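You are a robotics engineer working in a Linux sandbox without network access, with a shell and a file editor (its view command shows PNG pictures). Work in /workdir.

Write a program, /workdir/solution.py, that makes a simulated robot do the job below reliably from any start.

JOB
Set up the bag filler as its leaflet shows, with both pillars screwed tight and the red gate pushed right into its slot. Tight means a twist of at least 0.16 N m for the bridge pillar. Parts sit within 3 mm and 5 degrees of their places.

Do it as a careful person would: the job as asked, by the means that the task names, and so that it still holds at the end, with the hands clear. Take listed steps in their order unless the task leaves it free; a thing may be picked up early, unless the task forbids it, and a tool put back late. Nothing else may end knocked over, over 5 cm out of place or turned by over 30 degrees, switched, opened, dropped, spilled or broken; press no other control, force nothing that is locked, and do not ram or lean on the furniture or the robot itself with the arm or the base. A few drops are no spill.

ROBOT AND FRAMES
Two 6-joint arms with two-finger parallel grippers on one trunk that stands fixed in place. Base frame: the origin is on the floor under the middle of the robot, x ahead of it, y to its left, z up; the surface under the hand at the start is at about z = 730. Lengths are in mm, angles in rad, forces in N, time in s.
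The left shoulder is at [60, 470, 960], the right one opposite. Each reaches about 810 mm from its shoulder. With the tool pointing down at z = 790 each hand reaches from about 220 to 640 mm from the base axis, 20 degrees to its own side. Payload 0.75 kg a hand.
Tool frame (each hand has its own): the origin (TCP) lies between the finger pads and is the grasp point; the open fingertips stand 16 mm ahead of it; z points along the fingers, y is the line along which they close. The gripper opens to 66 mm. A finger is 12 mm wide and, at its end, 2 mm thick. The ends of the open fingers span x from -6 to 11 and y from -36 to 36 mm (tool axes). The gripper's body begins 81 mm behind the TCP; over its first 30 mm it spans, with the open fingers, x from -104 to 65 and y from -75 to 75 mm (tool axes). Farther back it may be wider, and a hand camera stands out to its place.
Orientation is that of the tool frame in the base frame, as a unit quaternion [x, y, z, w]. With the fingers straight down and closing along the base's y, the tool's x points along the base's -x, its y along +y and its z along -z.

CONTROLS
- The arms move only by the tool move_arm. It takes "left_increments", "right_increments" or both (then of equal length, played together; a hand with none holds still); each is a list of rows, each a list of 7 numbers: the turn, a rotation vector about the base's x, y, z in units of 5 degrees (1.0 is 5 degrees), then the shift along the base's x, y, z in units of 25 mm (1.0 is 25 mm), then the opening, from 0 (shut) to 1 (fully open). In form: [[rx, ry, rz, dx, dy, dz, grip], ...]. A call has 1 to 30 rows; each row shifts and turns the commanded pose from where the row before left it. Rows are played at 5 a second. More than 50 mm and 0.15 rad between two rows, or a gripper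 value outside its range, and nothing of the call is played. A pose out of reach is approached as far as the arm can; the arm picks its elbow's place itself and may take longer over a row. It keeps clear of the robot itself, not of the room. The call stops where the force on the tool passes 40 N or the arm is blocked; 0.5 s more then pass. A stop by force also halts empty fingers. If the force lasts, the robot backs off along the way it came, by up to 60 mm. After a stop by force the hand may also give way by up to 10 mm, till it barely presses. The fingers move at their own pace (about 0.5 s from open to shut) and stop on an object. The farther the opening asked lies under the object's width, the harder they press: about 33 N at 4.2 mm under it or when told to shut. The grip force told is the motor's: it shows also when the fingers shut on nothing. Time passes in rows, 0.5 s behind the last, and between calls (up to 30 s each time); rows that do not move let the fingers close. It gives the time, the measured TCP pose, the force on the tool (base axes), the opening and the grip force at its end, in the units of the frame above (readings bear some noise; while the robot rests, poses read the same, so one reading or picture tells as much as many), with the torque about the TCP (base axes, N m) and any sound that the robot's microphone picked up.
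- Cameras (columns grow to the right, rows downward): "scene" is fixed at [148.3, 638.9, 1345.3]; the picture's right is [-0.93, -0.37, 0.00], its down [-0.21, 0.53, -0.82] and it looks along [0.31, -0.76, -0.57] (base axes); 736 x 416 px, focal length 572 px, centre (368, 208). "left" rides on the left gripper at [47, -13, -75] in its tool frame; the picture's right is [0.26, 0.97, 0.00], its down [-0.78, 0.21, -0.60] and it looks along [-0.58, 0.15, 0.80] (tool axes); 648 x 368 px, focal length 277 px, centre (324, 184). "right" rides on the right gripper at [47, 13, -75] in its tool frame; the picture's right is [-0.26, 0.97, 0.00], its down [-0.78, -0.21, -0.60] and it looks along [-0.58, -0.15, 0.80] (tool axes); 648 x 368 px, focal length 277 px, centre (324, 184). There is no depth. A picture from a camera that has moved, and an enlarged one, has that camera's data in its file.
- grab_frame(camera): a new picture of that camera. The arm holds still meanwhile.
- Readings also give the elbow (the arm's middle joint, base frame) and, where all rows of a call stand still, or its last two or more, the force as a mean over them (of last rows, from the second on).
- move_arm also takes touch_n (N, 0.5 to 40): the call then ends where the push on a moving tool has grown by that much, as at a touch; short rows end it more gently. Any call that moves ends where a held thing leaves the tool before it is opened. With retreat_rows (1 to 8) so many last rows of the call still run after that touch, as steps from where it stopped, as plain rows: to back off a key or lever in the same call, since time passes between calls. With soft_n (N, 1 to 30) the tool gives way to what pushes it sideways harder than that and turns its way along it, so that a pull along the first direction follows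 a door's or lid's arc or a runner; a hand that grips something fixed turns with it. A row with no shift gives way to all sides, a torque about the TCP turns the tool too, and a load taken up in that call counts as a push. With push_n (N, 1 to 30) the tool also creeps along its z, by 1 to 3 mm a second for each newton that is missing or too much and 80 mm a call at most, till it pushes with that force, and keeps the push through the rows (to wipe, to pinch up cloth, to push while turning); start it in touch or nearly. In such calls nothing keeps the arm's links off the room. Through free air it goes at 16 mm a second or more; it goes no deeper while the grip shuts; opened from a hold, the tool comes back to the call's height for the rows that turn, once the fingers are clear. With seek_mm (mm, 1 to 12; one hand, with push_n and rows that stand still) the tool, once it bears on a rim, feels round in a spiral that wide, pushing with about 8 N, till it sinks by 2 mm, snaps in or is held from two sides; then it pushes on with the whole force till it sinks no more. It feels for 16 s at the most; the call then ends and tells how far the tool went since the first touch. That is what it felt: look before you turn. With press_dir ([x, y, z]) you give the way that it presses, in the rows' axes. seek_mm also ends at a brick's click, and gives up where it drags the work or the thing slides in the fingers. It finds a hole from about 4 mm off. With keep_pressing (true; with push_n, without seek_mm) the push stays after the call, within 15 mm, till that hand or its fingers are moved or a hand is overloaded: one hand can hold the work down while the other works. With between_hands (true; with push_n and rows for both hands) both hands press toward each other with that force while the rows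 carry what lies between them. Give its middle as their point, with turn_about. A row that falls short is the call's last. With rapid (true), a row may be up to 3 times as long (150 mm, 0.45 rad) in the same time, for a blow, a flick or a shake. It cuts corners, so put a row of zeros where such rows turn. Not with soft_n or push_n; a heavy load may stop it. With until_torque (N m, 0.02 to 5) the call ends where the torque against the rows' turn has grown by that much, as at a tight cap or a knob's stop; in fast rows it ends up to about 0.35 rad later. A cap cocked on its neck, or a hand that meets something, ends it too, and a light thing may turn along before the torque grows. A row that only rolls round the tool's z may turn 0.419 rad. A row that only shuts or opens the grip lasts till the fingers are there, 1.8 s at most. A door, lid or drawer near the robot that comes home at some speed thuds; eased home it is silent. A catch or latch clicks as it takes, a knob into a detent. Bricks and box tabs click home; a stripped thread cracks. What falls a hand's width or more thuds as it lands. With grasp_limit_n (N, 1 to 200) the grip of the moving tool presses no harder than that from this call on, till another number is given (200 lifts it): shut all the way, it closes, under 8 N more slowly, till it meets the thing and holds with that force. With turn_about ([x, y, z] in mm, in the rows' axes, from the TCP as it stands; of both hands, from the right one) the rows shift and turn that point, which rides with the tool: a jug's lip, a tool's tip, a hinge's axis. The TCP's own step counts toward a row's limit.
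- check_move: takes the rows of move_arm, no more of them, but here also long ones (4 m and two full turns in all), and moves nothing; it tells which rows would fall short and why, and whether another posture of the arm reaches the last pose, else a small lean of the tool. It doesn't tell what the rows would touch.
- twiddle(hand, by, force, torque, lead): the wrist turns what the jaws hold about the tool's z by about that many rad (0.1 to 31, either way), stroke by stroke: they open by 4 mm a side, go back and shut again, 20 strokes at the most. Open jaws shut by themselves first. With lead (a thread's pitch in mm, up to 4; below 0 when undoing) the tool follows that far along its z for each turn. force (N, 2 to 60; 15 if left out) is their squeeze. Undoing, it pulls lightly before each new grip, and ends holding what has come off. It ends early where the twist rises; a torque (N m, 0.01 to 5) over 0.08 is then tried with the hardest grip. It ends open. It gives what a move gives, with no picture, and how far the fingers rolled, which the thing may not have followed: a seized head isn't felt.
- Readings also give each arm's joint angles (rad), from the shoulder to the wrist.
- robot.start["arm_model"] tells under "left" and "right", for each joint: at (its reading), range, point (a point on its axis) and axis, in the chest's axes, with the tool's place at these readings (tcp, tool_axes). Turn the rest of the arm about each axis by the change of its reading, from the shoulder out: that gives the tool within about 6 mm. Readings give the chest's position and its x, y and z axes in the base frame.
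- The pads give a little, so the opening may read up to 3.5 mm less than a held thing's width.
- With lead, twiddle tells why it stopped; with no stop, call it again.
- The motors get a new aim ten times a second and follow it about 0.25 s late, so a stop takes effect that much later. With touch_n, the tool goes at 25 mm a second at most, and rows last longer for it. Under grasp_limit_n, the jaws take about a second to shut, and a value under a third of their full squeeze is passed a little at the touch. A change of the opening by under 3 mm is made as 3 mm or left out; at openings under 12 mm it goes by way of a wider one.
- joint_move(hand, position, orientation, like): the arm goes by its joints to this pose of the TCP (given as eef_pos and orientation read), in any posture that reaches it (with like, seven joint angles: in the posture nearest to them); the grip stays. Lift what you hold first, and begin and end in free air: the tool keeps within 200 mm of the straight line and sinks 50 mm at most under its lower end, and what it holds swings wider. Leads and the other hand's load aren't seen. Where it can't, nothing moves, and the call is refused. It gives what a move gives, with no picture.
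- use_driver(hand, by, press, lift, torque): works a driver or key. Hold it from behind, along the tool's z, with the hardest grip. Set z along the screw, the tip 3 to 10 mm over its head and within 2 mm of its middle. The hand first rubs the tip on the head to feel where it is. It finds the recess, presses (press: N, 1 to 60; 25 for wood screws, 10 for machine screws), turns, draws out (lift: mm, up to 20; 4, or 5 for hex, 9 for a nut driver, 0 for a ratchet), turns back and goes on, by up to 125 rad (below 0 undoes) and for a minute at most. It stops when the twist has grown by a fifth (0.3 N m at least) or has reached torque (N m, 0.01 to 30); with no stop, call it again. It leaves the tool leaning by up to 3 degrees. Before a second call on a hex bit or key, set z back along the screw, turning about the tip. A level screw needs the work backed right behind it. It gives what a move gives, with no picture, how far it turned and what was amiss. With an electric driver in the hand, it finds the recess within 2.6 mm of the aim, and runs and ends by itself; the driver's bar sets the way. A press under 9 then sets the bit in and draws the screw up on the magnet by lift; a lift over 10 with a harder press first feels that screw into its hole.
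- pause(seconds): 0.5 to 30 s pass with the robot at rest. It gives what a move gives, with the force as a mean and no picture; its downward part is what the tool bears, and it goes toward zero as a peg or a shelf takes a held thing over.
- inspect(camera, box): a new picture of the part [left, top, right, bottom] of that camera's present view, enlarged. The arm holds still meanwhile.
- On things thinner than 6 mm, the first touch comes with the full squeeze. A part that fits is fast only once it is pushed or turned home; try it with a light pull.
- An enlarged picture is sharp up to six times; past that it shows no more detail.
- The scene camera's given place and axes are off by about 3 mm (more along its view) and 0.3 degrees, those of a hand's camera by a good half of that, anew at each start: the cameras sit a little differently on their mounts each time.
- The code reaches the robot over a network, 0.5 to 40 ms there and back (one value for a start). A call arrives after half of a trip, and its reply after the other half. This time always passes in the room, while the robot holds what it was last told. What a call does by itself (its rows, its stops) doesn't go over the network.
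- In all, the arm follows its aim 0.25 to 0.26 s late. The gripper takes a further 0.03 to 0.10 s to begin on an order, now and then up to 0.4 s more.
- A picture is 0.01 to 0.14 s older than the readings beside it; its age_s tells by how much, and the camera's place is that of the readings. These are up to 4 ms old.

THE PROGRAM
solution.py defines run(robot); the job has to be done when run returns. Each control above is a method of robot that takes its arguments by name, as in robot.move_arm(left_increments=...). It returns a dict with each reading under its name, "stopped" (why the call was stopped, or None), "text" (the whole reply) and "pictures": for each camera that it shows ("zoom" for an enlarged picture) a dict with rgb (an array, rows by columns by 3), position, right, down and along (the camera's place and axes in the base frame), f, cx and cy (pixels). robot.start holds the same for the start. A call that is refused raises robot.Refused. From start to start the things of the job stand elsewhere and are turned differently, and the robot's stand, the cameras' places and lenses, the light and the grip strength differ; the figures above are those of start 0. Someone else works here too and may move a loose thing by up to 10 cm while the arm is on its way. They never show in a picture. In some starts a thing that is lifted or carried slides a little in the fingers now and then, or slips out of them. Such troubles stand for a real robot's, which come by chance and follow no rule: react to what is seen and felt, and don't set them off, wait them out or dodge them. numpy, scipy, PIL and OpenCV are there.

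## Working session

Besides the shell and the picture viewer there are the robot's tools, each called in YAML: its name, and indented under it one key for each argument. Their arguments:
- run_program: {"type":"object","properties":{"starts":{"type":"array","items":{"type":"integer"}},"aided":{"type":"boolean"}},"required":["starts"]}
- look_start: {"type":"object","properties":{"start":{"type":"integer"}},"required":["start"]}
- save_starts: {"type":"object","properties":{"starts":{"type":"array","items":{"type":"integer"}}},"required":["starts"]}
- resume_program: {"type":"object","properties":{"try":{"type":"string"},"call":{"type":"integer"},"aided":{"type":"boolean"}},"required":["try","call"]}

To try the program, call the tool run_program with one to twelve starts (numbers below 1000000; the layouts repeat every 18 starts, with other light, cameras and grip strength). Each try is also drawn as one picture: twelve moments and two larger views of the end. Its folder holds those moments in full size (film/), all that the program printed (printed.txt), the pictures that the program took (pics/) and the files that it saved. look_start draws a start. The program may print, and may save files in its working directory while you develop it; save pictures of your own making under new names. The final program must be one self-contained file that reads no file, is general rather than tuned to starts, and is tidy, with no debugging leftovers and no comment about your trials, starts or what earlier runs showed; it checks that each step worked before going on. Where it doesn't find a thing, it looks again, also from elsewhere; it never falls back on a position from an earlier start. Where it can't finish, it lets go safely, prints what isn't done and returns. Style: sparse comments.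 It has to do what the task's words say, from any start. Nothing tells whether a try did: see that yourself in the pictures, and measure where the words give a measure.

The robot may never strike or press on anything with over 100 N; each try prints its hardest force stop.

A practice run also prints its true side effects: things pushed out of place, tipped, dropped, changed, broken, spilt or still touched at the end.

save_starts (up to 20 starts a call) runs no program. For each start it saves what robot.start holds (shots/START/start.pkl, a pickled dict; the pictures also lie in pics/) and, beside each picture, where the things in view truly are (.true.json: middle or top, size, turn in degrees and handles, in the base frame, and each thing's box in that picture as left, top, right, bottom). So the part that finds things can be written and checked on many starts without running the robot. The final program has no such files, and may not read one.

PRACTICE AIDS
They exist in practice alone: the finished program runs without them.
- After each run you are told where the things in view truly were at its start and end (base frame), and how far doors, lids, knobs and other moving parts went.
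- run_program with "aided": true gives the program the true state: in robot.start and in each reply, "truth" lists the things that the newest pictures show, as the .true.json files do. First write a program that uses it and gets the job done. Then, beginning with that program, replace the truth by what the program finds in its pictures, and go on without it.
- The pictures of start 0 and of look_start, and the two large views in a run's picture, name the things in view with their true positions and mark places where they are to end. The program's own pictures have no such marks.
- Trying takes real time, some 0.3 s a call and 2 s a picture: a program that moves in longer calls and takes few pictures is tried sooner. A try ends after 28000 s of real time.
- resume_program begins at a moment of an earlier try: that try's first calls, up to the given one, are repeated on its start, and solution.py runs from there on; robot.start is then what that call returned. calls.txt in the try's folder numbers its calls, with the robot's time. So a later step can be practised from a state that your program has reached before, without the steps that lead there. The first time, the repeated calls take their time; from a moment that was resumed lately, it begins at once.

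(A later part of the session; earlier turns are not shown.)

```bash
cd /workdir && cat job.py
```

```text
from plan import *
from contextlib import suppress

BASE_ON_BOARD = pose((60, 0, 0))
HOLDERS = dict(pillar=[(100, 155, 0), (100, 215, 0)], hopper=[(90, -190, 8)], gate=[(-44, 228, 12)])
# Each part's place on the base, how deep it goes into what takes it, and from what height it may be let go.
SEATS = dict(cup=((0, 0, BASE_TOP), 7, 3.5), bridge=((0, 0, 82), 17, 3.5), hopper=((0, 0, 108), 12, 3.5), cover=((0, 0, 171), 7, 3))
NOSE, HANDLE, MOUTH, SLOT_DEPTH = np.array([36.4, 0, 0]), np.array(GRIPS["gate"][0].point), np.array([-23.0, 0, 21]), 41.0
LIP, SPAN = grid((-31, -20, 20.7), (-26, 20, 20.7), 4), grid((-11, -56, 31), (11, 56, 31), 5)
LANDING, DIP, ENTRY = -7.0, .15, (-2, -1.3, -.6, .1, .8, 1.6, 2.6, 4, 5.5, 7, 9, 11, 13, 15)
PITCH, THREAD = 1.25, 5.4
SEATED, TIGHT = .13, .28
OFFSETS = [(0, 0), (0, 0), (.7, 0), (-.7, 0), (0, .7), (0, -.7)]
COARSE, FINE = (14, 9, 6, 4, 2.5), (6, 4, 2.5)
SURVEY = ([(-130, 190), (0, 190), (-110, 60), (-110, -60), (-130, -190), (0, -190)]
          + [(x, y) for y in (-260, -130, 0, 130, 260) for x in (-190, -60, 70)])


class Job:
    def __init__(self, robot):
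        self.robot = robot
        self.arms = [Arm(robot, side) for side in ("left", "right")]
        self.board, self.base, self.cup, self.bridge, self.gate, self.hopper, self.cover, *self.pillars = (
            Thing(name, SHAPES[name]) for name in ("board", "base", "cup", "bridge", "gate", "hopper", "cover", "pillar", "pillar"))
        self.parts = [self.bridge, self.cover, self.gate, self.hopper, self.cup, *self.pillars]
        self.mounted, self.walls, self.stages = {}, [], []
        self.busy, self.blind, self.hold_seen = self.arms[0], 0, False

    @property
    def parked(self):
        return self.arms[self.busy is self.arms[0]]

    def things(self, but=None):
        return [t for t in [self.board, self.base, *self.parts] if t.T is not None and t is not but]

    def obstacles(self, but=None):
        return self.things(but) + self.walls

    def loose(self):
        return [part for part in self.things(self.busy.held) if part in self.parts and part not in self.mounted]

    def lose(self, part, why):
        part.last, part.T = part.T, None
        self.mounted.pop(part, None)
        return Trouble("the %s %s" % (part.name, why))

    def home(self, arm):
        """Out of the other hand's way, with the camera on the board."""
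        return pose((300, arm.sign * 410, 1010), aim(-arm.sign * 1.3, .45))

    def check(self, arm, reply):
        if reply["stopped"]:
            raise Trouble("the %s arm was stopped: %s" % (arm.side, reply["stopped"]))

    def travel(self, arm, goal):
        if self.busy is not arm:
            self.travel(self.busy, self.home(self.busy))
        self.busy = arm
        route, leg = plan_route(arm, goal, self.obstacles(arm.held)), 6 if arm.held else 30
        for k in range(0, len(route), leg):
            qs = route[k:k + leg]
            self.check(arm, arm.run(qs))
            if arm.slipped:
                raise Trouble("the %s slipped" % arm.held.name)
            if np.linalg.norm(gap(arm.told, arm.forward(qs[-1]))[:3]) > 25:
                raise Trouble("the %s arm is held back" % arm.side)
        if arm.calls > 12:
            with suppress(self.robot.Refused):
                arm.sync()

    def wake(self):
        for arm in self.arms:
            arm.go(raised(arm.pose, max(1000 - arm.pose[2, 3], 0)))
            arm.go(self.home(arm), 30)
            arm.sync()

    # Seeing

    def board_views(self):
        if self.board.T is None:
            pic = Picture(self.robot.start["pictures"]["scene"])
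            yield pic, pic.told
        self.travel(self.busy, self.home(self.busy))
        pic = Picture(self.robot.grab_frame(camera="scene")["pictures"]["scene"])
        yield pic, pic.told
        for x, y in ((400, 120), (400, -120), (320, 200), (320, -200), (460, 250), (460, -250)):
            arm = self.arms[int(y < 0)]
            self.travel(arm, in_reach(arm, pose((x, y, 1010), aim(-arm.sign * .4, 0))))
            pic = arm.picture()
            yield pic, arm.pose @ arm.mount

    def find_board(self):
        for pic, told in self.board_views():
            best = .6, None
            for T in likely_places([(pic, told)], self.base, BOARD_TOP, [], 2):
                base = Thing("base", self.base.shape, T)
                fit_thing([(pic, told)], base, [], (8, 8, .1, 1e-3, 1e-3, .08))
                pair = [base, Thing("board", self.board.shape, base.T @ inv(BASE_ON_BOARD))]
                cam, _, share, count = fit_camera([pic], told, pair, pair, (12, 9) + FINE, (15, .04))
                if share > best[0] and count > 150:
                    turn = rot(EZ * gap(told, cam)[5])
                    at = told[:3, 3] + turn @ (base.T[:3, 3] - cam[:3, 3])
                    best = share, flat(at[0], at[1], BOARD_TOP, yaw_of(turn @ base.T[:3, :3]))
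            if best[1] is not None:
                self.move_base(best[1])
                self.board.T, self.blind = best[1] @ inv(BASE_ON_BOARD), 0
                table = Thing("table", [Box(None, (-900, -900, -90), (900, 900, -9))], self.board.T)
                leaflet = Thing("leaflet", [Box(None, (0, -600, -50), (300, 600, 320))], self.board.T @ pose((168, 0, 0), rot(EY * .42)))
                self.walls = [table, leaflet]
                return
        raise Trouble("the board was not found")

    def move_base(self, T):
        self.base.T = T
        for part, seat in self.mounted.items():
            part.T = T @ seat

    def look(self, arm, shaken=False):
        """Takes a picture, and learns from it where the hand, its load and the base are."""
        pic = arm.picture()
        if arm.held:
            arm.held.T = arm.pose @ arm.hold
            if arm.slipped or arm.held is not self.gate or self.gate_depth() < 27:
                self.see_hold(arm, pic)
        things, guess = self.things(), arm.pose @ arm.mount
        anchors = [self.board] if shaken else [self.board, self.base, *self.mounted]
        for wide in (len(arm.sights) < 2, True):
            cam = slide_to_fit(pic, guess, anchors, things, 40 if not arm.sights else 16) if wide else guess
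            cam, H, share, count = fit_camera([pic], cam, anchors, things, COARSE if wide else FINE,
                                              (15, .05) if wide else (4, .015), guess)
            if share > .55 and count > 20:
                true, M = cam @ inv(arm.mount), np.eye(6)
                M[:3, 3:] = np.cross(np.eye(3), cam[:3, 3] - true[:3, 3]).T
                arm.learn(true, M.T @ H @ M)
                self.blind = 0
                break
        else:
            self.blind += share < .4 and count > 60 * share
        if self.blind > 2:
            raise Trouble("the board is not where it was")
        view = pic, arm.pose @ arm.mount
        if arm.held:
            arm.held.T = arm.pose @ arm.hold
        self.follow_base(view, shaken)
        return view

    def follow_base(self, view, shaken):
        """The base slides easily. A large shift has to fit clearly better than a small one."""
        before = best = self.base.T
        riders, needed, enough = [part for part in self.mounted if part not in self.pillars], .55, 30
        for mm in (.5, 4, 9):
            share, count = fit_thing([view], self.base, self.things(), (mm, mm, 1e-3, 1e-6, 1e-6, mm / 100), riders=riders)
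            if share > needed and count >= enough:
                best = self.base.T
            self.move_base(before)
            needed, enough = max(needed, share + .15, .65 if shaken else .76), 30 if shaken else 65
            if share > .7 or count <= 60 * share:
                break
        self.move_base(best)

    def side_views(self, part):
        """An enlarged view of a part through the parked hand's camera, if that shows it."""
        arm, hand = self.parked, self.busy
        if arm.grip < 1 or not arm.sights or arm.nearness(arm.q, arm.epoch).max() < 2.9:
            arm.set_grip(FULL_OPEN)
            self.look(arm)
        cam = arm.pose @ arm.mount
        at = apply(inv(cam), (part.T[:3, 3] + self.base.T[:3, 3] + EZ * 100) / 2)
        half = np.array([120, 68]) * arm.lens.f / at[2]
        corners = arm.lens.project(at) + [-half, half]
        if (corners < 0).any() or (corners > arm.lens.size).any():
            return []
        pic = arm.picture(corners.astype(int).ravel().tolist())
        mask_fingers(pic, inv(hand.pose) @ cam, hand.width)
        cam, _, share, count = fit_camera([pic], cam, [self.base, *self.mounted], self.things(), COARSE, (2, .006))
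        return [(pic, cam)] * int(share > .5 and count > 40)

    def see_hold(self, arm, pic):
        """Finds how the held part lies in the fingers; it may have slid or swung down between them."""
        if arm.width > EMPTY:
            others = [Thing(t.name, t.shape, inv(arm.pose) @ t.T) for t in self.mounted]
            down, fits, views = -arm.pose[2, :3], [(0, arm.hold)], [(pic, arm.mount)]
            guesses = [(0, 0, 1), (0, 0, 3), (9, 0, 2), (18, 0, 2), (27, 0, 2)]
            if arm.held is self.gate:
                views += [(side, inv(arm.pose) @ cam) for side, cam in self.side_views(self.gate)]
                guesses[3:] = [(0, swing, 3) for swing in (-.28, .28, .55, .8)]
            skew = .03 if arm.gripped < 10 else .004
            for slid, swing, wide in guesses:
                part = Thing(arm.held.name, arm.held.shape, pose(PAD + down * slid, rot(arm.hold[:3, 1] * swing)) @ pose(-PAD) @ arm.hold)
                share, count = fit_thing(views, part, others, (2 * wide, .5, 2 * wide, skew, .04 * wide, skew), apply(inv(arm.hold), PAD))
                doubt = 20 * (slid < 20) if arm.slipped else 15 * bool(slid or swing) + 3 * (wide > 1)
                fits.append((count * (2 - 1 / max(share, .1)) * (count > 27) - doubt, part.T))
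            score, hold = max(fits, key=lambda fit: fit[0])
            if score > 0 or not arm.slipped:
                arm.hold, arm.gripped, self.hold_seen = hold, arm.width, score > 0
                arm.held.T = arm.pose @ hold
                return
        part, arm.held = arm.held, None
        part.T = arm.pose @ arm.hold
        raise self.lose(part, "has left the hand")

    def blueness(self, views, P):
        """How blue the pictures are at these points of the bridge, or nan if they don't show them."""
        P, blue = apply(self.bridge.T, P + EZ * .5), []
        for pic, cam in views:
            uv = pic.project(apply(inv(cam), P))
            seen = (uv > 3).all(1) & (uv < pic.size - 4).all(1) & (pic.sample(pic.blocked, uv[None])[0] == 0)
            for thing in self.things():
                for solid in thing.shape:
                    seen &= ~solid.hides(apply(inv(thing.T), P), apply(inv(thing.T), cam[:3, 3]), -.1)
            rgb = pic.sample(pic.soft, uv[None])[0][seen]
            blue += list(rgb @ TINTS[BLUE] / (rgb.mean(1) + 20))
        return np.median(blue) if len(blue) > 12 else np.nan

    def lip_misplaced(self, views):
        """Whether the bridge's lip is on the other side than it was taken to be."""
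        sides = np.array([self.blueness(views, LIP * [side, 1, 1]) for side in (1, -1)])
        here, there = np.nan_to_num(np.clip(sides / np.maximum(self.blueness(views, SPAN), .15), 0, 1), nan=.5)
        return there > here + .25

    def fit_standing(self, views, part, mm):
        lean = .03 if part is self.bridge else 1e-4
        for again in (False, True):
            found = fit_thing(views, part, self.things(), (mm, mm, min(mm, 3), lean, lean, mm / 70), (0, 0, LEVELS[part.name]))
            if again or part is not self.bridge or not self.lip_misplaced(views):
                return found
            part.T = part.T @ flat(0, 0, 0, np.pi)

    def spot(self, views, part):
        """Searches the pictures for a part that stands somewhere on or by the board."""
        others, best = self.things(), (.55, None)
        guesses = [self.board.T @ pose(p) for p in HOLDERS.get(part.name, [])] + [part.last] * (part.last is not None)
        if part is self.gate and self.bridge in self.mounted:
            guesses += [self.gate_at(depth) for depth in (10, 20, 30, 40)]
        for T in guesses + likely_places(views, part, BOARD_TOP, others, 4):
            part.T = T
            share, count = self.fit_standing(views, part, 6)
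            clear = clearance(apply(part.T, [(0, 0, LEVELS[part.name])]), others[1:]) > 5
            if (clear or part is self.gate and self.gate_depth() > 4) and count > 25 and share > best[0]:
                best = share, part.T
        part.T = best[1]

    def survey(self):
        """Looks over the board, from more and more places, till every part is found."""
        missing = [part for part in self.parts if part.T is None]
        places, views = [apply(self.board.T, (x, y, 250)) for x, y in SURVEY], []
        if len(missing) == 1 and missing[0].last is not None:
            places.sort(key=lambda at: np.linalg.norm((at - missing[0].last[:3, 3])[:2]))
        for at in places if missing else []:
            arm = self.arms[int(at[1] < 0)]
            self.travel(arm, in_reach(arm, pose(at, aim(-arm.sign * .25, 0))))
            views.append(self.look(arm))
            if len(views) % 3 == 0 and len(views) > len(missing) / 2:
                for part in missing:
                    self.spot(views, part)
                missing = [part for part in missing if part.T is None]
                if not missing:
                    break
        if missing:
            raise Trouble("not found: " + ", ".join(part.name for part in missing))

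    def watch(self, arm, part, mm):
        """Looks at a standing part again and takes in where it is now."""
        view, before = self.look(arm), part.T
        share, count = self.fit_standing([view], part, mm)
        if share < .5 or count < 15:
            part.T = before
            raise self.lose(part, "is no longer where it was")
        moved = gap(part.T, before)
        if np.linalg.norm(moved[:3]) > 9 or np.linalg.norm(moved[3:]) > .15:
            raise Trouble("the %s has moved" % part.name)
        return view

    def notice_moves(self, view):
        for part in self.loose():
            if len(outline(*view, part, self.things())["uv"]) > 30:
                seen = Thing(part.name, part.shape, part.T)
                share, _ = fit_thing([view], seen, self.things(part), (3, 3, 1, .01, .01, .03))
                if share < .3:
                    raise self.lose(part, "is no longer where it was")

    def sits(self, part, seat):
        at = inv(self.base.T @ seat) @ part.T
        turn = np.arccos(min(at[2, 2], 1)) if part.round else np.linalg.norm(rotvec(at[:3, :3]))
        return np.linalg.norm(at[:3, 3]) < 2.5 and turn < .07

    def confirm(self, arm, part, seat):
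        """Checks by eye that a part sits at its place."""
        view, best = self.look(arm), (.5, part.T, False)
        for start, mm in ((self.base.T @ seat, 2), (part.T, 2), (part.T, 6)):
< truncated lines 291-390 >
...elf.check(arm, arm.go(in_reach(arm, raised(arm.pose, LIFT - 5), REACH + 6), 8))

    def set_down(self, arm, T):
        part = arm.held
        self.put(arm, inv(self.base.T) @ T, 12 * (part.name in ("hopper", "pillar")), 3.5)
        self.release(arm)
        part.T = T
        self.watch(arm, part, 4)

    def set_aside(self, arm):
        """Stands the held part on the nearest free spot that the hand can get to."""
        part, things = arm.held, self.obstacles(arm.held)
        for spot in sorted(free_spots(part, self.board, things), key=lambda T: np.linalg.norm(T[:2, 3] - part.T[:2, 3])):
            T = best_turn(arm, spot, part, self.stages[0].grip, inv(arm.hold), things, 8)[1]
            if T is not None:
                return self.set_down(arm, T)
        self.set_down(arm, self.stages[0].pick)

    def bring(self, part, seat):
        """Gets a part into a hand that can take it to its seat; gives that arm."""
        if self.busy.held and strain(self.busy, self.stages[0].place @ inv(self.busy.hold)) > strain(
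                self.busy, self.stages[0].place @ self.stages[0].tool) + 2:
            self.set_aside(self.busy)
        for last_leg in (False, True):
            if not self.busy.held:
                end, things = self.base.T @ seat, self.obstacles(part)
                direct = last_leg and plan_stage(self.arms, part, part.T, end, things, 24)
                stages = [direct] if direct else plan_move(self.arms, part, end, self.board, things)[1]
                if not stages:
                    break
                self.grasp(part, stages)
                self.lift(self.busy)
            if len(self.stages) == 1:
                return self.busy
            self.set_down(self.busy, self.stages[0].place)
        raise Trouble("no arm can carry the %s to its place" % part.name)

    # The leaflet's steps

    def prepare(self):
        self.find_board()
        self.survey()

    def mount(self, part, place, depth, enough):
        if not self.sits(part, pose(place)):
            arm = self.bring(part, pose(place))
            seat = flat(*place, yaw_of(inv(self.base.T) @ self.stages[0].place) if part.round else 0)
            self.put(arm, seat, depth, enough)
            self.release(arm)
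            self.confirm(arm, part, seat)
        self.mounted[part] = inv(self.base.T) @ part.T

    def gate_depth(self):
        """How far the gate is in the slot, judged by its handle, or -inf if it is elsewhere."""
        x, y, z = apply(inv(self.gate_at(0)) @ self.gate.T, HANDLE) - HANDLE
        return x if self.bridge in self.mounted and abs(y) < 16 and -14 < z < 16 and -12 < x < 50 else -np.inf

    def gate_at(self, depth):
        return self.bridge.T @ pose(MOUTH - NOSE + EX * depth)

    def gate_hand(self, arm, depth, lift=0.0):
        """The hand's pose along the gate's way in. The nose comes down on the lip; the corner away from the arm
        goes in first and is led against its wall, which brings the other corner in line."""
        side = np.interp(depth, (-2, 1.6, 2.6, 6), (3.7, -5, -5, 0)) * arm.sign
        yaw = np.interp(depth, (3.4, 5, 8, 12, 15), (.135, .11, .07, .035, .015)) * arm.sign
        roll = np.interp(depth, (-2, 1.6, 12), (.012, -.007, 0)) * arm.sign
        dip = np.interp(depth, (LANDING, -5, 2, 8, 15), (DIP, .12, .09, .055, .025))
        gate = self.bridge.T @ pose(MOUTH + [depth, side, lift], rot(EZ * yaw) @ rot(EY * dip) @ rot(EX * roll)) @ pose(-NOSE)
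        # The hand keeps its pitch; the gate pivots in the fingers, which holds the nose down.
        return gate @ inv(arm.hold) @ pose(PAD, rot(arm.hold[:3, 1] * (DIP - dip))) @ pose(-PAD)

    def enter_slot(self, arm):
        def above(lift):
            return self.gate_hand(arm, LANDING - lift / 4, lift)

        self.travel(arm, self.gate_hand(arm, -20, 28))
        self.look(arm)
        self.check(arm, arm.go(above(13), 5))
        arm.set_grip(0, grasp_limit_n=17)
        self.look(arm)
        if not self.hold_seen:
            raise Trouble("the gate is not seen in the hand")
        arm.settle(above(13), apply(arm.hold, NOSE), 1.2, .012, 4)
        self.lower(arm, above, 1.2, 0, apply(arm.hold, NOSE), 2)
        depth = LANDING
        for _ in range(8):
            A, B = (self.gate_hand(arm, d) for d in (min(depth, ENTRY[0] - 1.7), min(depth + 1.7, ENTRY[0])))
            self.check(arm, arm.lead(A, B, self.bridge.T, PAD, (0, .5, .6, .4, 0)))
            depth = max(depth, min(depth + 1.7, ENTRY[0]) - arm.miss(B, PAD)[:3] @ self.bridge.T[:3, 0])
            if depth > ENTRY[0] - .3:
                break
        for a, b in zip(ENTRY, ENTRY[1:]):
            steer = 0, .35 * (a > 5), .6, .3, 0
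            self.check(arm, arm.lead(self.gate_hand(arm, a), self.gate_hand(arm, b), self.bridge.T, PAD, steer))
        self.look(self.parked, shaken=True)
        self.look(arm)
        astray = np.abs(apply(inv(self.gate_at(0)) @ self.gate.T, NOSE)[1:]).max() > 7
        if self.gate_depth() < 7 or astray and self.hold_seen:
            self.draw_out(arm)
            raise Trouble("the gate does not go into its slot")

    def draw_out(self, arm):
        depth = max(self.gate_depth(), 0)
        for _ in range(int(depth / 3) + 12):
            if depth < -13:
                break
            miss = arm.miss(self.gate_at(depth) @ inv(arm.hold), PAD)
            back = pose(-self.bridge.T[:3, 0] * 4 + EZ * np.clip(miss[2] + 2, -2, 2)) @ arm.pose
            self.check(arm, arm.step(arm.joints_for(back) - arm.q, learn=False))
            depth -= arm.miss(self.gate_at(depth) @ inv(arm.hold), PAD)[:3] @ self.bridge.T[:3, 0]
        self.gate.T = arm.pose @ arm.hold

    def push_gate(self, arm):
        """Pushes the gate in till it stops. Where it binds, the hand eases off and lines up again, a little higher or lower."""
        def at(depth):
            return raised(self.gate_at(depth), rise) @ inv(arm.hold)

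        def reached():
            self.gate.T = arm.pose @ arm.hold
            return apply(inv(self.gate_at(0)) @ self.gate.T, HANDLE)[0] - HANDLE[0]

        for rise in (0, -1, .7, -2):
            lag = 0.0
            for k in range(28):
                depth = reached()
                if lag > 4.5 or depth > SLOT_DEPTH + 1.5:
                    break
                miss = arm.miss(at(depth), PAD)
                step = 0 if k < 3 and (rise or abs(miss[1]) > 3.5) else 2.5
                may_rise = rise and k < 3 and miss[2] > 1.5
                self.check(arm, arm.lead(at(depth), at(depth + step), self.bridge.T, PAD, (0, .5, .6, .5, .3), may_rise))
                lag = max(.8 * lag + step - (reached() - depth), 0)
            arm.relax()
            self.look(self.parked, shaken=True)
            self.look(arm)
            if reached() > SLOT_DEPTH - 1.7:
                break

    def slide_gate(self):
        seat = self.mounted[self.bridge] @ pose(MOUTH - NOSE + EX * SLOT_DEPTH)
        if not self.sits(self.gate, seat):
            if self.gate_depth() > 3 and not self.busy.held:
                stage = plan_stage(self.arms, self.gate, self.gate.T, self.base.T @ seat, self.obstacles(self.gate), 24)
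                if not stage:
                    raise Trouble("no arm reaches the gate")
                self.grasp(self.gate, [stage])
            else:
                self.enter_slot(self.bring(self.gate, seat @ pose(HANDLE, rot(EY * DIP * 1.3)) @ pose(-HANDLE)))
            arm = self.busy
            self.push_gate(arm)
            self.release(arm)
            self.confirm(arm, self.gate, seat)
        self.mounted[self.gate] = inv(self.base.T) @ self.gate.T

    def set_pillar(self, y):
        place = 0, y, BASE_TOP + THREAD
        on_stud = [p for p in self.pillars if p in self.mounted and abs(self.mounted[p][1, 3] - y) < 9]
        if not on_stud:
            at_hand = [p for p in self.pillars if p is self.busy.held or self.sits(p, pose(place))]
            on_stud = at_hand or sorted((p for p in self.pillars if p not in self.mounted), key=lambda p: plan_move(
                self.arms, p, self.base.T @ pose(place), self.board, self.obstacles(p))[0])
            self.mount(on_stud[0], place, STUD_TOP - BASE_TOP - THREAD, 2)
        self.screw(on_stud[0], pose((0, y, BASE_TOP)))

    def screw(self, pillar, stud):
        arm, tool, heading, sweep = plan_strokes(self.arms, self.base.T @ stud, self.obstacles(pillar))

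        def hand(turned, press=0.0):
            return self.base.T @ stud @ flat(0, 0, self.mounted[pillar][2, 3] - BASE_TOP - press, heading - turned) @ tool

        def swing(a, b, press=0.0):
            angles = np.linspace(a, b, int(abs(b - a) / .11) + 2)[1:]
            qs = [arm.joints_for(hand(angle, press)) for angle in angles]
            self.check(arm, arm.play(arm.trace(qs, arm.joints_for(hand(a, press)) if press else None)))

        self.travel(arm, raised(hand(sweep), LIFT))
        arm.set_grip(40)
        self.look(arm)
        arm.settle(raised(hand(sweep), LIFT), PAD, 2, .02, 8)
        self.check(arm, arm.go(hand(sweep), 8))
        self.look(arm)
        swing(sweep, sweep / 2)
        self.look(arm)
        turned, wanted, whole_thread = 0.0, TIGHT, THREAD / PITCH * 2 * np.pi
        while True:
            swing(sweep if turned else sweep / 2, 0)
            height = self.pillar_height(arm, pillar, stud)
            arm.settle(hand(0), PAD, 1, .02, 5)
            if height < .3 or turned > whole_thread:
                twist = self.tighten(arm, hand, wanted, min(sweep, .75))
                if twist >= wanted:
                    break
                wanted = max(wanted - .02 * (twist > SEATED), TIGHT - .06)
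                arm.go(hand(0))
                arm.settle(hand(0), PAD, 1, .02, 5)
            if turned > 1.7 * whole_thread:
                raise Trouble("the pillar does not come tight")
            # A light grip slips on a seated pillar instead of dragging the base round.
            arm.set_grip(0, grasp_limit_n=12)
            if arm.width < 18:
                raise self.lose(pillar, "is no longer on its stud")
            swing(0, sweep, 3)
            arm.relax()
            arm.set_grip(40)
            turned += sweep
        self.check(arm, arm.go(raised(arm.pose, LIFT - 5), 8))
        if self.pillar_height(arm, pillar, stud) > 1.5:
            raise Trouble("the pillar is not screwed right down")
        self.mounted[pillar] = stud

    def pillar_height(self, arm, pillar, stud):
        """How far a pillar still stands over the base."""
        view, height = self.look(arm, shaken=True), self.mounted[pillar][2, 3] - BASE_TOP
        seen = Thing("pillar", pillar.shape, self.base.T @ stud @ pose(EZ * height))
        share, _ = fit_thing([view], seen, self.things(pillar), (.5, .5, 2, .005, .005, .005), (0, 0, 60))
        if share > .5:
            height = float(np.clip(seen.T[2, 3] - BOARD_TOP - BASE_TOP, 0, THREAD + 1))
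        self.mounted[pillar] = stud @ pose(EZ * height)
        return height

    def twist(self, arm):
        return -arm.moment @ arm.pose[:3, 2]

    def tighten(self, arm, hand, wanted, most):
        """Turns on in small steps with the full grip; gives the twist that the pillar stood."""
        arm.set_grip(0, grasp_limit_n=200)
        twists, best, turned, last = [0.0], 0.0, 0.0, arm.joints_for(hand(0))
        while best < wanted and turned < most:
            turned += .045 if len(twists) > 1 and twists[-1] < SEATED else .015
            q = arm.joints_for(hand(turned, min(len(twists), 3)))
            self.check(arm, arm.step(q - last, learn=False))
            twists.append(self.twist(arm))
            best, last = max(best, np.mean(twists[-2:])), q
        arm.relax()
        arm.set_grip(40)
        return best

    # Getting over troubles

    def back_off(self, arm):
        """Takes the hand, with what it still holds, out of whatever it is in."""
        arm.relax()
        if arm.held and arm.width > EMPTY:
            arm.held.T = arm.pose @ arm.hold
            if arm.held is self.gate and -6 < self.gate_depth() < 14:
                self.draw_out(arm)
            if arm.held is self.gate and self.gate_depth() > 4:
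                return self.release(arm)
        elif arm.grip == 0:
            arm.set_grip(arm.width + 16)
            if arm.held:
                part, arm.held = arm.held, None
                part.T = arm.pose @ arm.hold
                self.lose(part, "has left the hand")
        arm.go(in_reach(arm, raised(arm.pose, np.clip(1020 - arm.pose[2, 3], 0, LIFT - 10))), 7)

    def recover(self, afresh):
        arm = self.busy
        self.back_off(arm)
        if self.board.T is None:
            return
        if self.blind > 1:
            for part in self.loose():
                part.T = None
            self.find_board()
        if arm.held:
            self.look(arm, shaken=True)
            if afresh:
                self.set_aside(arm)
        self.survey()

    def attempt(self, step, *args, tries=9):
        for k in range(tries):
            try:
                if k:
                    self.recover(afresh=k % 2 == 0)
                return step(*args)
            except (Trouble, self.robot.Refused) as trouble:
                last = trouble
        raise Trouble(last)

    def finish(self):
        if self.busy.held:
            self.set_aside(self.busy)
        self.travel(self.busy, self.home(self.busy))

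    def let_go(self, arm):
        """Lowers what is still held till it rests on something, and opens."""
        if arm.held:
            here = arm.pose
            self.lower(arm, lambda height: raised(here, BOARD_TOP + height - here[2, 3]), 10, np.inf, PAD)
            self.release(arm)

    def give_up(self):
        for action in (lambda: self.back_off(self.busy), self.finish, self.finish, lambda: self.let_go(self.busy), self.finish):
            with suppress(Trouble, self.robot.Refused):
                action()

    def steps(self):
        return [("finding the parts", self.prepare),
                ("the right pillar", self.set_pillar, -STUD_Y),
                ("the left pillar", self.set_pillar, STUD_Y),
                ("the cup", self.mount, self.cup, *SEATS["cup"]),
                ("the bridge", self.mount, self.bridge, *SEATS["bridge"]),
                ("the gate", self.slide_gate),
                ("the hopper", self.mount, self.hopper, *SEATS["hopper"]),
                ("the cover", self.mount, self.cover, *SEATS["cover"]),
                ("clearing the hands", self.finish)]


def run(robot):
    job = Job(robot)
    steps = job.steps()
    try:
        job.attempt(job.wake)
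        while steps:
            job.attempt(*steps[0][1:])
            steps.pop(0)
        print("The bag filler is set up.")
    except Trouble as trouble:
        print("Not done: %s (%s)." % (", ".join(step[0] for step in steps[:-1] or steps), trouble))
        job.give_up()
```

```bash
cd /workdir && sed -n 285,395p job.py
```

```text
        return np.linalg.norm(at[:3, 3]) < 2.5 and turn < .07

    def confirm(self, arm, part, seat):
        """Checks by eye that a part sits at its place."""
        view, best = self.look(arm), (.5, part.T, False)
        for start, mm in ((self.base.T @ seat, 2), (part.T, 2), (part.T, 6)):
            part.T = start
            share, count = fit_thing([view], part, self.things(), np.repeat([mm, mm / 100], 3), (0, 0, LEVELS[part.name]))
            if share > best[0] and count > 15:
                best = share + .05, part.T, True
        _, part.T, seen = best
        if not seen:
            raise self.lose(part, "is not seen at its place")
        if not self.sits(part, seat):
            raise Trouble("the %s does not sit at its place" % part.name)

    # Carrying

    def vantage(self, arm, T, back=110):
        """A free pose behind T from which the hand's camera shows what is at T."""
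        for up in range(0, 200, 20):
            goal = in_reach(arm, raised(T @ pose(-EZ * back), up))
            if clearance(apply(goal, hand_points(66)), self.obstacles()) > 22:
                break
        return goal

    def grasp(self, part, stages):
        self.stages = stages
        _, arm, grip, tool, part.T, _ = stages[0]
        self.travel(arm, self.vantage(arm, part.T @ tool))
        self.notice_moves(self.watch(arm, part, 6))
        arm.set_grip(grip.opening)
        self.travel(arm, raised(part.T @ tool, LIFT))
        self.watch(arm, part, 3)
        arm.settle(raised(part.T @ tool, LIFT), PAD, 2, .02, 8)
        for height, mm in ((26, 2), (0, 1)):
            self.check(arm, arm.go(raised(part.T @ tool, height), 7))
            self.watch(arm, part, mm)
        arm.settle(part.T @ tool, PAD, .8, tall=2)
        arm.set_grip(0, grasp_limit_n=200)
        if not max(grip.width - 5, EMPTY) < arm.width < grip.width + 4:
            raise Trouble("the fingers missed the %s" % part.name)
        # The fingers centre the part and turn it square.
        off = gap(inv(arm.pose) @ part.T @ tool @ pose(PAD), pose(PAD)) * [1, 0, 1, 0, 1, 0]
        arm.held, arm.hold, arm.gripped = part, nudge(pose(PAD), off) @ inv(tool @ pose(PAD)), arm.width

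    def lift(self, arm):
        """Lifts what has been grasped, and puts it back if it slides in the fingers."""
        part, origin, hold = arm.held, arm.held.T, arm.hold
        self.check(arm, arm.go(raised(arm.pose, LIFT - 8), 6))
        self.look(arm)
        if np.linalg.norm(apply(inv(arm.hold), PAD) - apply(inv(hold), PAD)) > 8:
            risen = part.T[2, 3] - origin[2, 3]
            if risen > 12:
                self.set_down(arm, origin)
            else:
                self.check(arm, arm.go(raised(arm.pose, -risen), 4))
                self.release(arm)
                part.T = origin
            raise Trouble("the %s slid in the fingers" % part.name)

    def lower(self, arm, at, end, free_till, point, step=2.5):
        """Goes down along at(height) toward end till the hand is held back, steering a point while it is free."""
        reached, lag = -arm.miss(at(0), point)[2], 0.0
        for _ in range(int((reached - end) / step * 1.5) + 4):
            if reached <= end or lag > 4.2:
                break
            dq = arm.joints_for(at(reached - step)) - arm.joints_for(at(reached))
            if reached > free_till:
                dq += .5 * arm.trim(arm.miss(at(reached), point), point)
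            self.check(arm, arm.step(dq, learn=False))
            before, reached = reached, -arm.miss(at(0), point)[2]
            lag = .8 * lag + step - (before - reached)
        return reached

    def put(self, arm, seat, depth, enough):
        """Lowers the held part to a pose in the base's frame, of which the last depth is a close fit."""
        def at(height):
            return pose((*offset, height)) @ self.base.T @ seat @ inv(arm.hold)

        def foot():
            return apply(arm.hold, (0, 0, 0))

        offset = 0, 0
        self.travel(arm, at(max(depth + 22, LIFT - 10)))
        self.look(arm)
        for offset in OFFSETS:
            self.check(arm, arm.go(at(depth + 14), 6))
            arm.settle(at(depth + 14), foot(), 1.5, .012, 5)
            self.lower(arm, at, depth + 8, 0, foot())
            self.look(arm)
            self.lower(arm, at, -6, depth + .5, foot())
            self.look(arm)
            if -arm.miss(at(0), foot())[2] < enough:
                return
            arm.relax()
        raise Trouble("the %s does not go in" % arm.held.name)

    def release(self, arm):
        arm.relax()
        part, arm.held = arm.held, None
        part.T = arm.pose @ arm.hold
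        if part is self.gate and self.gate_depth() > 4:
            part.T = self.gate_at(min(self.gate_depth(), SLOT_DEPTH))
        arm.set_grip(self.stages[0].grip.opening)
        self.check(arm, arm.go(in_reach(arm, raised(arm.pose, LIFT - 5), REACH + 6), 8))

    def set_down(self, arm, T):
        part = arm.held
        self.put(arm, inv(self.base.T) @ T, 12 * (part.name in ("hopper", "pillar")), 3.5)
        self.release(arm)
```

```bash
cd /workdir && cat plan.py
```

```text
from arm import *
from collections import namedtuple
from functools import lru_cache

PAD = np.array([2.0, 0.0, 8.0])
LIFT = 45.0
Grip = namedtuple("Grip", "point heading width opening")
Stage = namedtuple("Stage", "cost arm grip tool pick place")
GRIPS = dict(pillar=[Grip((0, 0, 62), 0, 24, 44)],
             cup=[Grip((0, 0, 28), 0, 51, 66)] + [Grip((0, side * 24.4, 31), 0, 2, 16) for side in (-1, 1)],
             bridge=[Grip((0, 0, 34), side * np.pi / 2, 46, 64) for side in (-1, 1)],
             gate=[Grip((-33.4, 0, 16), 0, 24, 42)],
             hopper=[Grip((0, side * 40.5, 62), 0, 3, 20) for side in (-1, 1)], cover=[Grip((0, 0, 24), 0, 23, 44)])
HAND = [Box(None, (-33, -76, -108), (33, 76, -79)), Box(None, (-12, -76, -79), (18, 76, -71)), Box(None, (33, -28, -100), (66, 28, -70)),
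        Box(None, (-112, -28, -150), (-33, 28, -92)), Box(None, (-42, -35, -235), (42, 35, -108))]


def grid(lo, hi, step):
    axes = [np.linspace(a, b, int((b - a) / step) + 2) for a, b in zip(lo, hi)]
    return np.stack(np.meshgrid(*axes), -1).reshape(-1, len(axes))


@lru_cache(None)
def hand_points(opening):
    points = [P[box.distance(P) > -.1] for box, step in zip(HAND, (11, 9, 11, 16, 24)) for P in [grid(box.lo, box.hi, step)]]
    for z in np.r_[np.arange(-80, -10, 10), np.arange(-14, 17, 6)]:
        lo = np.interp(z, (-62, -44, 0, 16), (-33, -28, -7, -6)), 0
        hi = np.interp(z, (-52, -44, 16), (31, 23, 11)), np.interp(z, (-66, -44, -18, 16), (27, 22, 17, 3))
        P = np.insert(grid(lo, hi, 12), 2, z, axis=1) + EY * opening / 2
        points += [P, P * [1, -1, 1]]
    return np.vstack(points)


@lru_cache(None)
def part_points(name):
    P = grid((-46, -86, 0), (46, 86, 100), 5)
    return P[np.abs(Thing(name, SHAPES[name], np.eye(4)).distance(P)) < 1.8][::2]


def clearance(P, things):
    P = P[P[:, 2] < BOARD_TOP + 290]
    best = 50.0
    for thing in things:
        near = P if thing.name not in LEVELS else P[np.linalg.norm(P - thing.T[:3, 3] - EZ * 35, axis=1) < 125 + best]
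        if len(near):
            best = min(best, thing.distance(near).min())
    return best


def tool_on(grip, tilt):
    """The tool's pose in the frame of the part that it grips."""
    return pose(grip.point, aim(grip.heading, tilt)) @ pose(-PAD)


def raised(T, by):
    return pose(EZ * by) @ T


def strain(arm, T):
    """How awkward a pose, and the way straight up from it, is for an arm; inf if out of reach."""
    T = nudge(T, -arm.offset)
    stretch = np.linalg.norm(raised(T, LIFT)[:3, 3] - T[:3, 2] * arm.hand - arm.shoulder)
    q = arm.joints(T) if stretch < REACH else None
    if q is None or q[4] < .4 or (q < arm.limits[:, 0] + .2).any() or (q > arm.limits[:, 1] - .2).any():
        return np.inf
    return (max(stretch - 545, 0) / 30) ** 2 + .5 * q[3] ** 2 + .15 * q[5] ** 2


def crowding(T, opening, things):
    room = min(clearance(apply(raised(T, by), hand_points(opening)), things) for by in (0, LIFT * .6))
    return (max(11 - room, 0) / 5) ** 2 if room > 3.5 else np.inf


def best_turn(arm, T, thing, grip, tool, things, bound):
    """The easiest way for an arm to be at a part; round ones can be taken from any side."""
    options = [T @ flat(0, 0, 0, a) for a in (np.radians(np.arange(0, 360, 12)) if thing.round else [0])]
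    best = bound, None
    for cost, k in sorted((strain(arm, option @ tool), k) for k, option in enumerate(options)):
        if cost >= best[0]:
            break
        cost += crowding(options[k] @ tool, grip.opening, things)
        if cost < best[0]:
            best = cost, options[k]
    return best


def plan_stage(arms, thing, start, end, things, bound=14.0):
    """The best arm and grip to carry a part from one pose to another without letting go."""
    best = Stage(bound, *[None] * 5)
    for tilt in np.radians(np.arange(0, 43, 6)):
        lean = (tilt / .42) ** 2
        for arm in arms:
            for grip in GRIPS[thing.name]:
                tool = tool_on(grip, tilt)
                first, place = best_turn(arm, end, thing, grip, tool, things, best.cost - lean)
                if place is not None:
                    second, pick = best_turn(arm, start, thing, grip, tool, things, best.cost - lean - first)
                    if pick is not None:
                        best = Stage(lean + first + second, arm, grip, tool, pick, place)
    return best if best.arm else None


def free_spots(thing, board, things):
    """Poses in which a part can be set down on the board."""
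    if thing.name == "bridge":
        return [board.T @ flat(-75, 0, 2)]
    if thing.name == "hopper":
        return [board.T @ flat(90, -190, 8)]
    outline_ = part_points(thing.name)[::3] * [1, 1, 0] + EZ * 19
    spots = [board.T @ flat(x, y, 0) for x, y in grid((-115, -225), (115, 225), 20)]
    return [T for T in spots if clearance(apply(T, outline_), things) > 18.5]


def plan_move(arms, thing, end, board, things):
    """One stage, or two with the part set down between them."""
    direct = plan_stage(arms, thing, thing.T, end, things)
    best = (direct.cost, [direct]) if direct else (24.0, None)
    if best[0] > 5:
        spots = sorted(free_spots(thing, board, things),
                       key=lambda T: max(np.linalg.norm((T[:3, 3] - arm.shoulder)[:2]) for arm in arms))
        tried = []
        for spot in spots:
            if len(tried) < 8 and all(np.linalg.norm(spot[:3, 3] - other) > 35 for other in tried):
                tried.append(spot[:3, 3])
                second = plan_stage(arms, thing, spot, end, things, best[0] - 4)
                first = second and plan_stage(arms, thing, thing.T, spot, things, best[0] - 4 - second.cost)
                if first:
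                    best = first.cost + second.cost + 4, [first, second]
    return best


def plan_strokes(arms, seat, things):
    """The arm, the lean and the range of headings with which to screw a pillar down."""
    grip, best = GRIPS["pillar"][0], (np.inf,)
    for tilt in np.radians(np.arange(0, 43, 4)):
        tool = tool_on(grip, tilt)
        for arm in arms:
            outward = np.arctan2(*(seat[:3, 3] - arm.shoulder)[1::-1]) - yaw_of(seat)
            headings = outward + np.radians(np.arange(85, -86, -10))
            poses = [seat @ flat(0, 0, 0, a) @ tool for a in headings]
            if (tilt / .3) ** 2 >= best[0]:
                continue
            costs = [strain(arm, T) for T in poses]
            costs = [c + crowding(T, 40, things) if c < np.inf else c for c, T in zip(costs, poses)]
            for i in range(len(poses)):
                for j in range(i + 4, len(poses)):
                    sweep = headings[i] - headings[j]
                    cost = (tilt / .3) ** 2 + max(costs[i:j + 1]) + 4 / sweep + sweep * np.sin(tilt)
                    if cost < best[0]:
                        best = cost, arm, tool, headings[i], sweep
    if len(best) == 1:
        raise Trouble("no arm can turn the pillar")
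    return best[1:]


def in_reach(arm, T, reach=REACH - 6):
    """The pose, drawn in toward the shoulder if it has to be."""
    w = T[:3, 3] - arm.offset[:3] - rot(-arm.offset[3:]) @ T[:3, 2] * arm.hand - arm.shoulder
    spare = np.sqrt(max(reach ** 2 - w[2] ** 2, 1)) / np.hypot(*w[:2]) - 1
    return pose(w * [1, 1, 0] * min(spare, 0)) @ T


def plan_route(arm, goal, things):
    """Joint angles up, across and down to a pose, as low as leaves room."""
    start = arm.pose
    points = hand_points(int(arm.width))
    if arm.held:
        points = np.vstack([points, apply(arm.hold, part_points(arm.held.name))])
    ends = [(T[:3, 3], clearance(apply(T, points), things)) for T in (start, goal)]
    best = -np.inf, None
    for z in min(start[2, 3], goal[2, 3]) + np.arange(0, 300, 25):
        corners = [start] + [in_reach(arm, raised(T, z - T[2, 3])) if z > T[2, 3] + 1 else T for T in (start, goal)] + [goal]
        qs, poses = [], []
        for k, (A, B) in enumerate(zip(corners, corners[1:])):
            if k == 1:
                qa, qb = arm.joints_for(A), arm.joints_for(B)
                n = int(max(np.linalg.norm(A[:3, 3] - B[:3, 3]) / 22, np.abs(qb - qa).max() / .11)) + 1
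                leg = [qa + (qb - qa) * (1 - np.cos(np.pi * (i + 1) / (n + 1))) / (1 - np.cos(np.pi * n / (n + 1))) for i in range(n)]
            else:
                leg = [arm.joints_for(T) for T in between(A, B, 16)] if A is not B else []
            qs += leg
        poses = [nudge(arm.forward(q), arm.error(q)) for q in qs]
        spare = min(clearance(apply(T, points), things)
                    - min(18, *(room - 2 + .1 * np.linalg.norm(T[:3, 3] - at) for at, room in ends)) for T in poses)
        if spare > best[0] + .5:
            best = spare, qs
        if spare >= 0:
            break
    if best[0] < -10:
        raise Trouble("the %s arm has no free way" % arm.side)
    return best[1]
```

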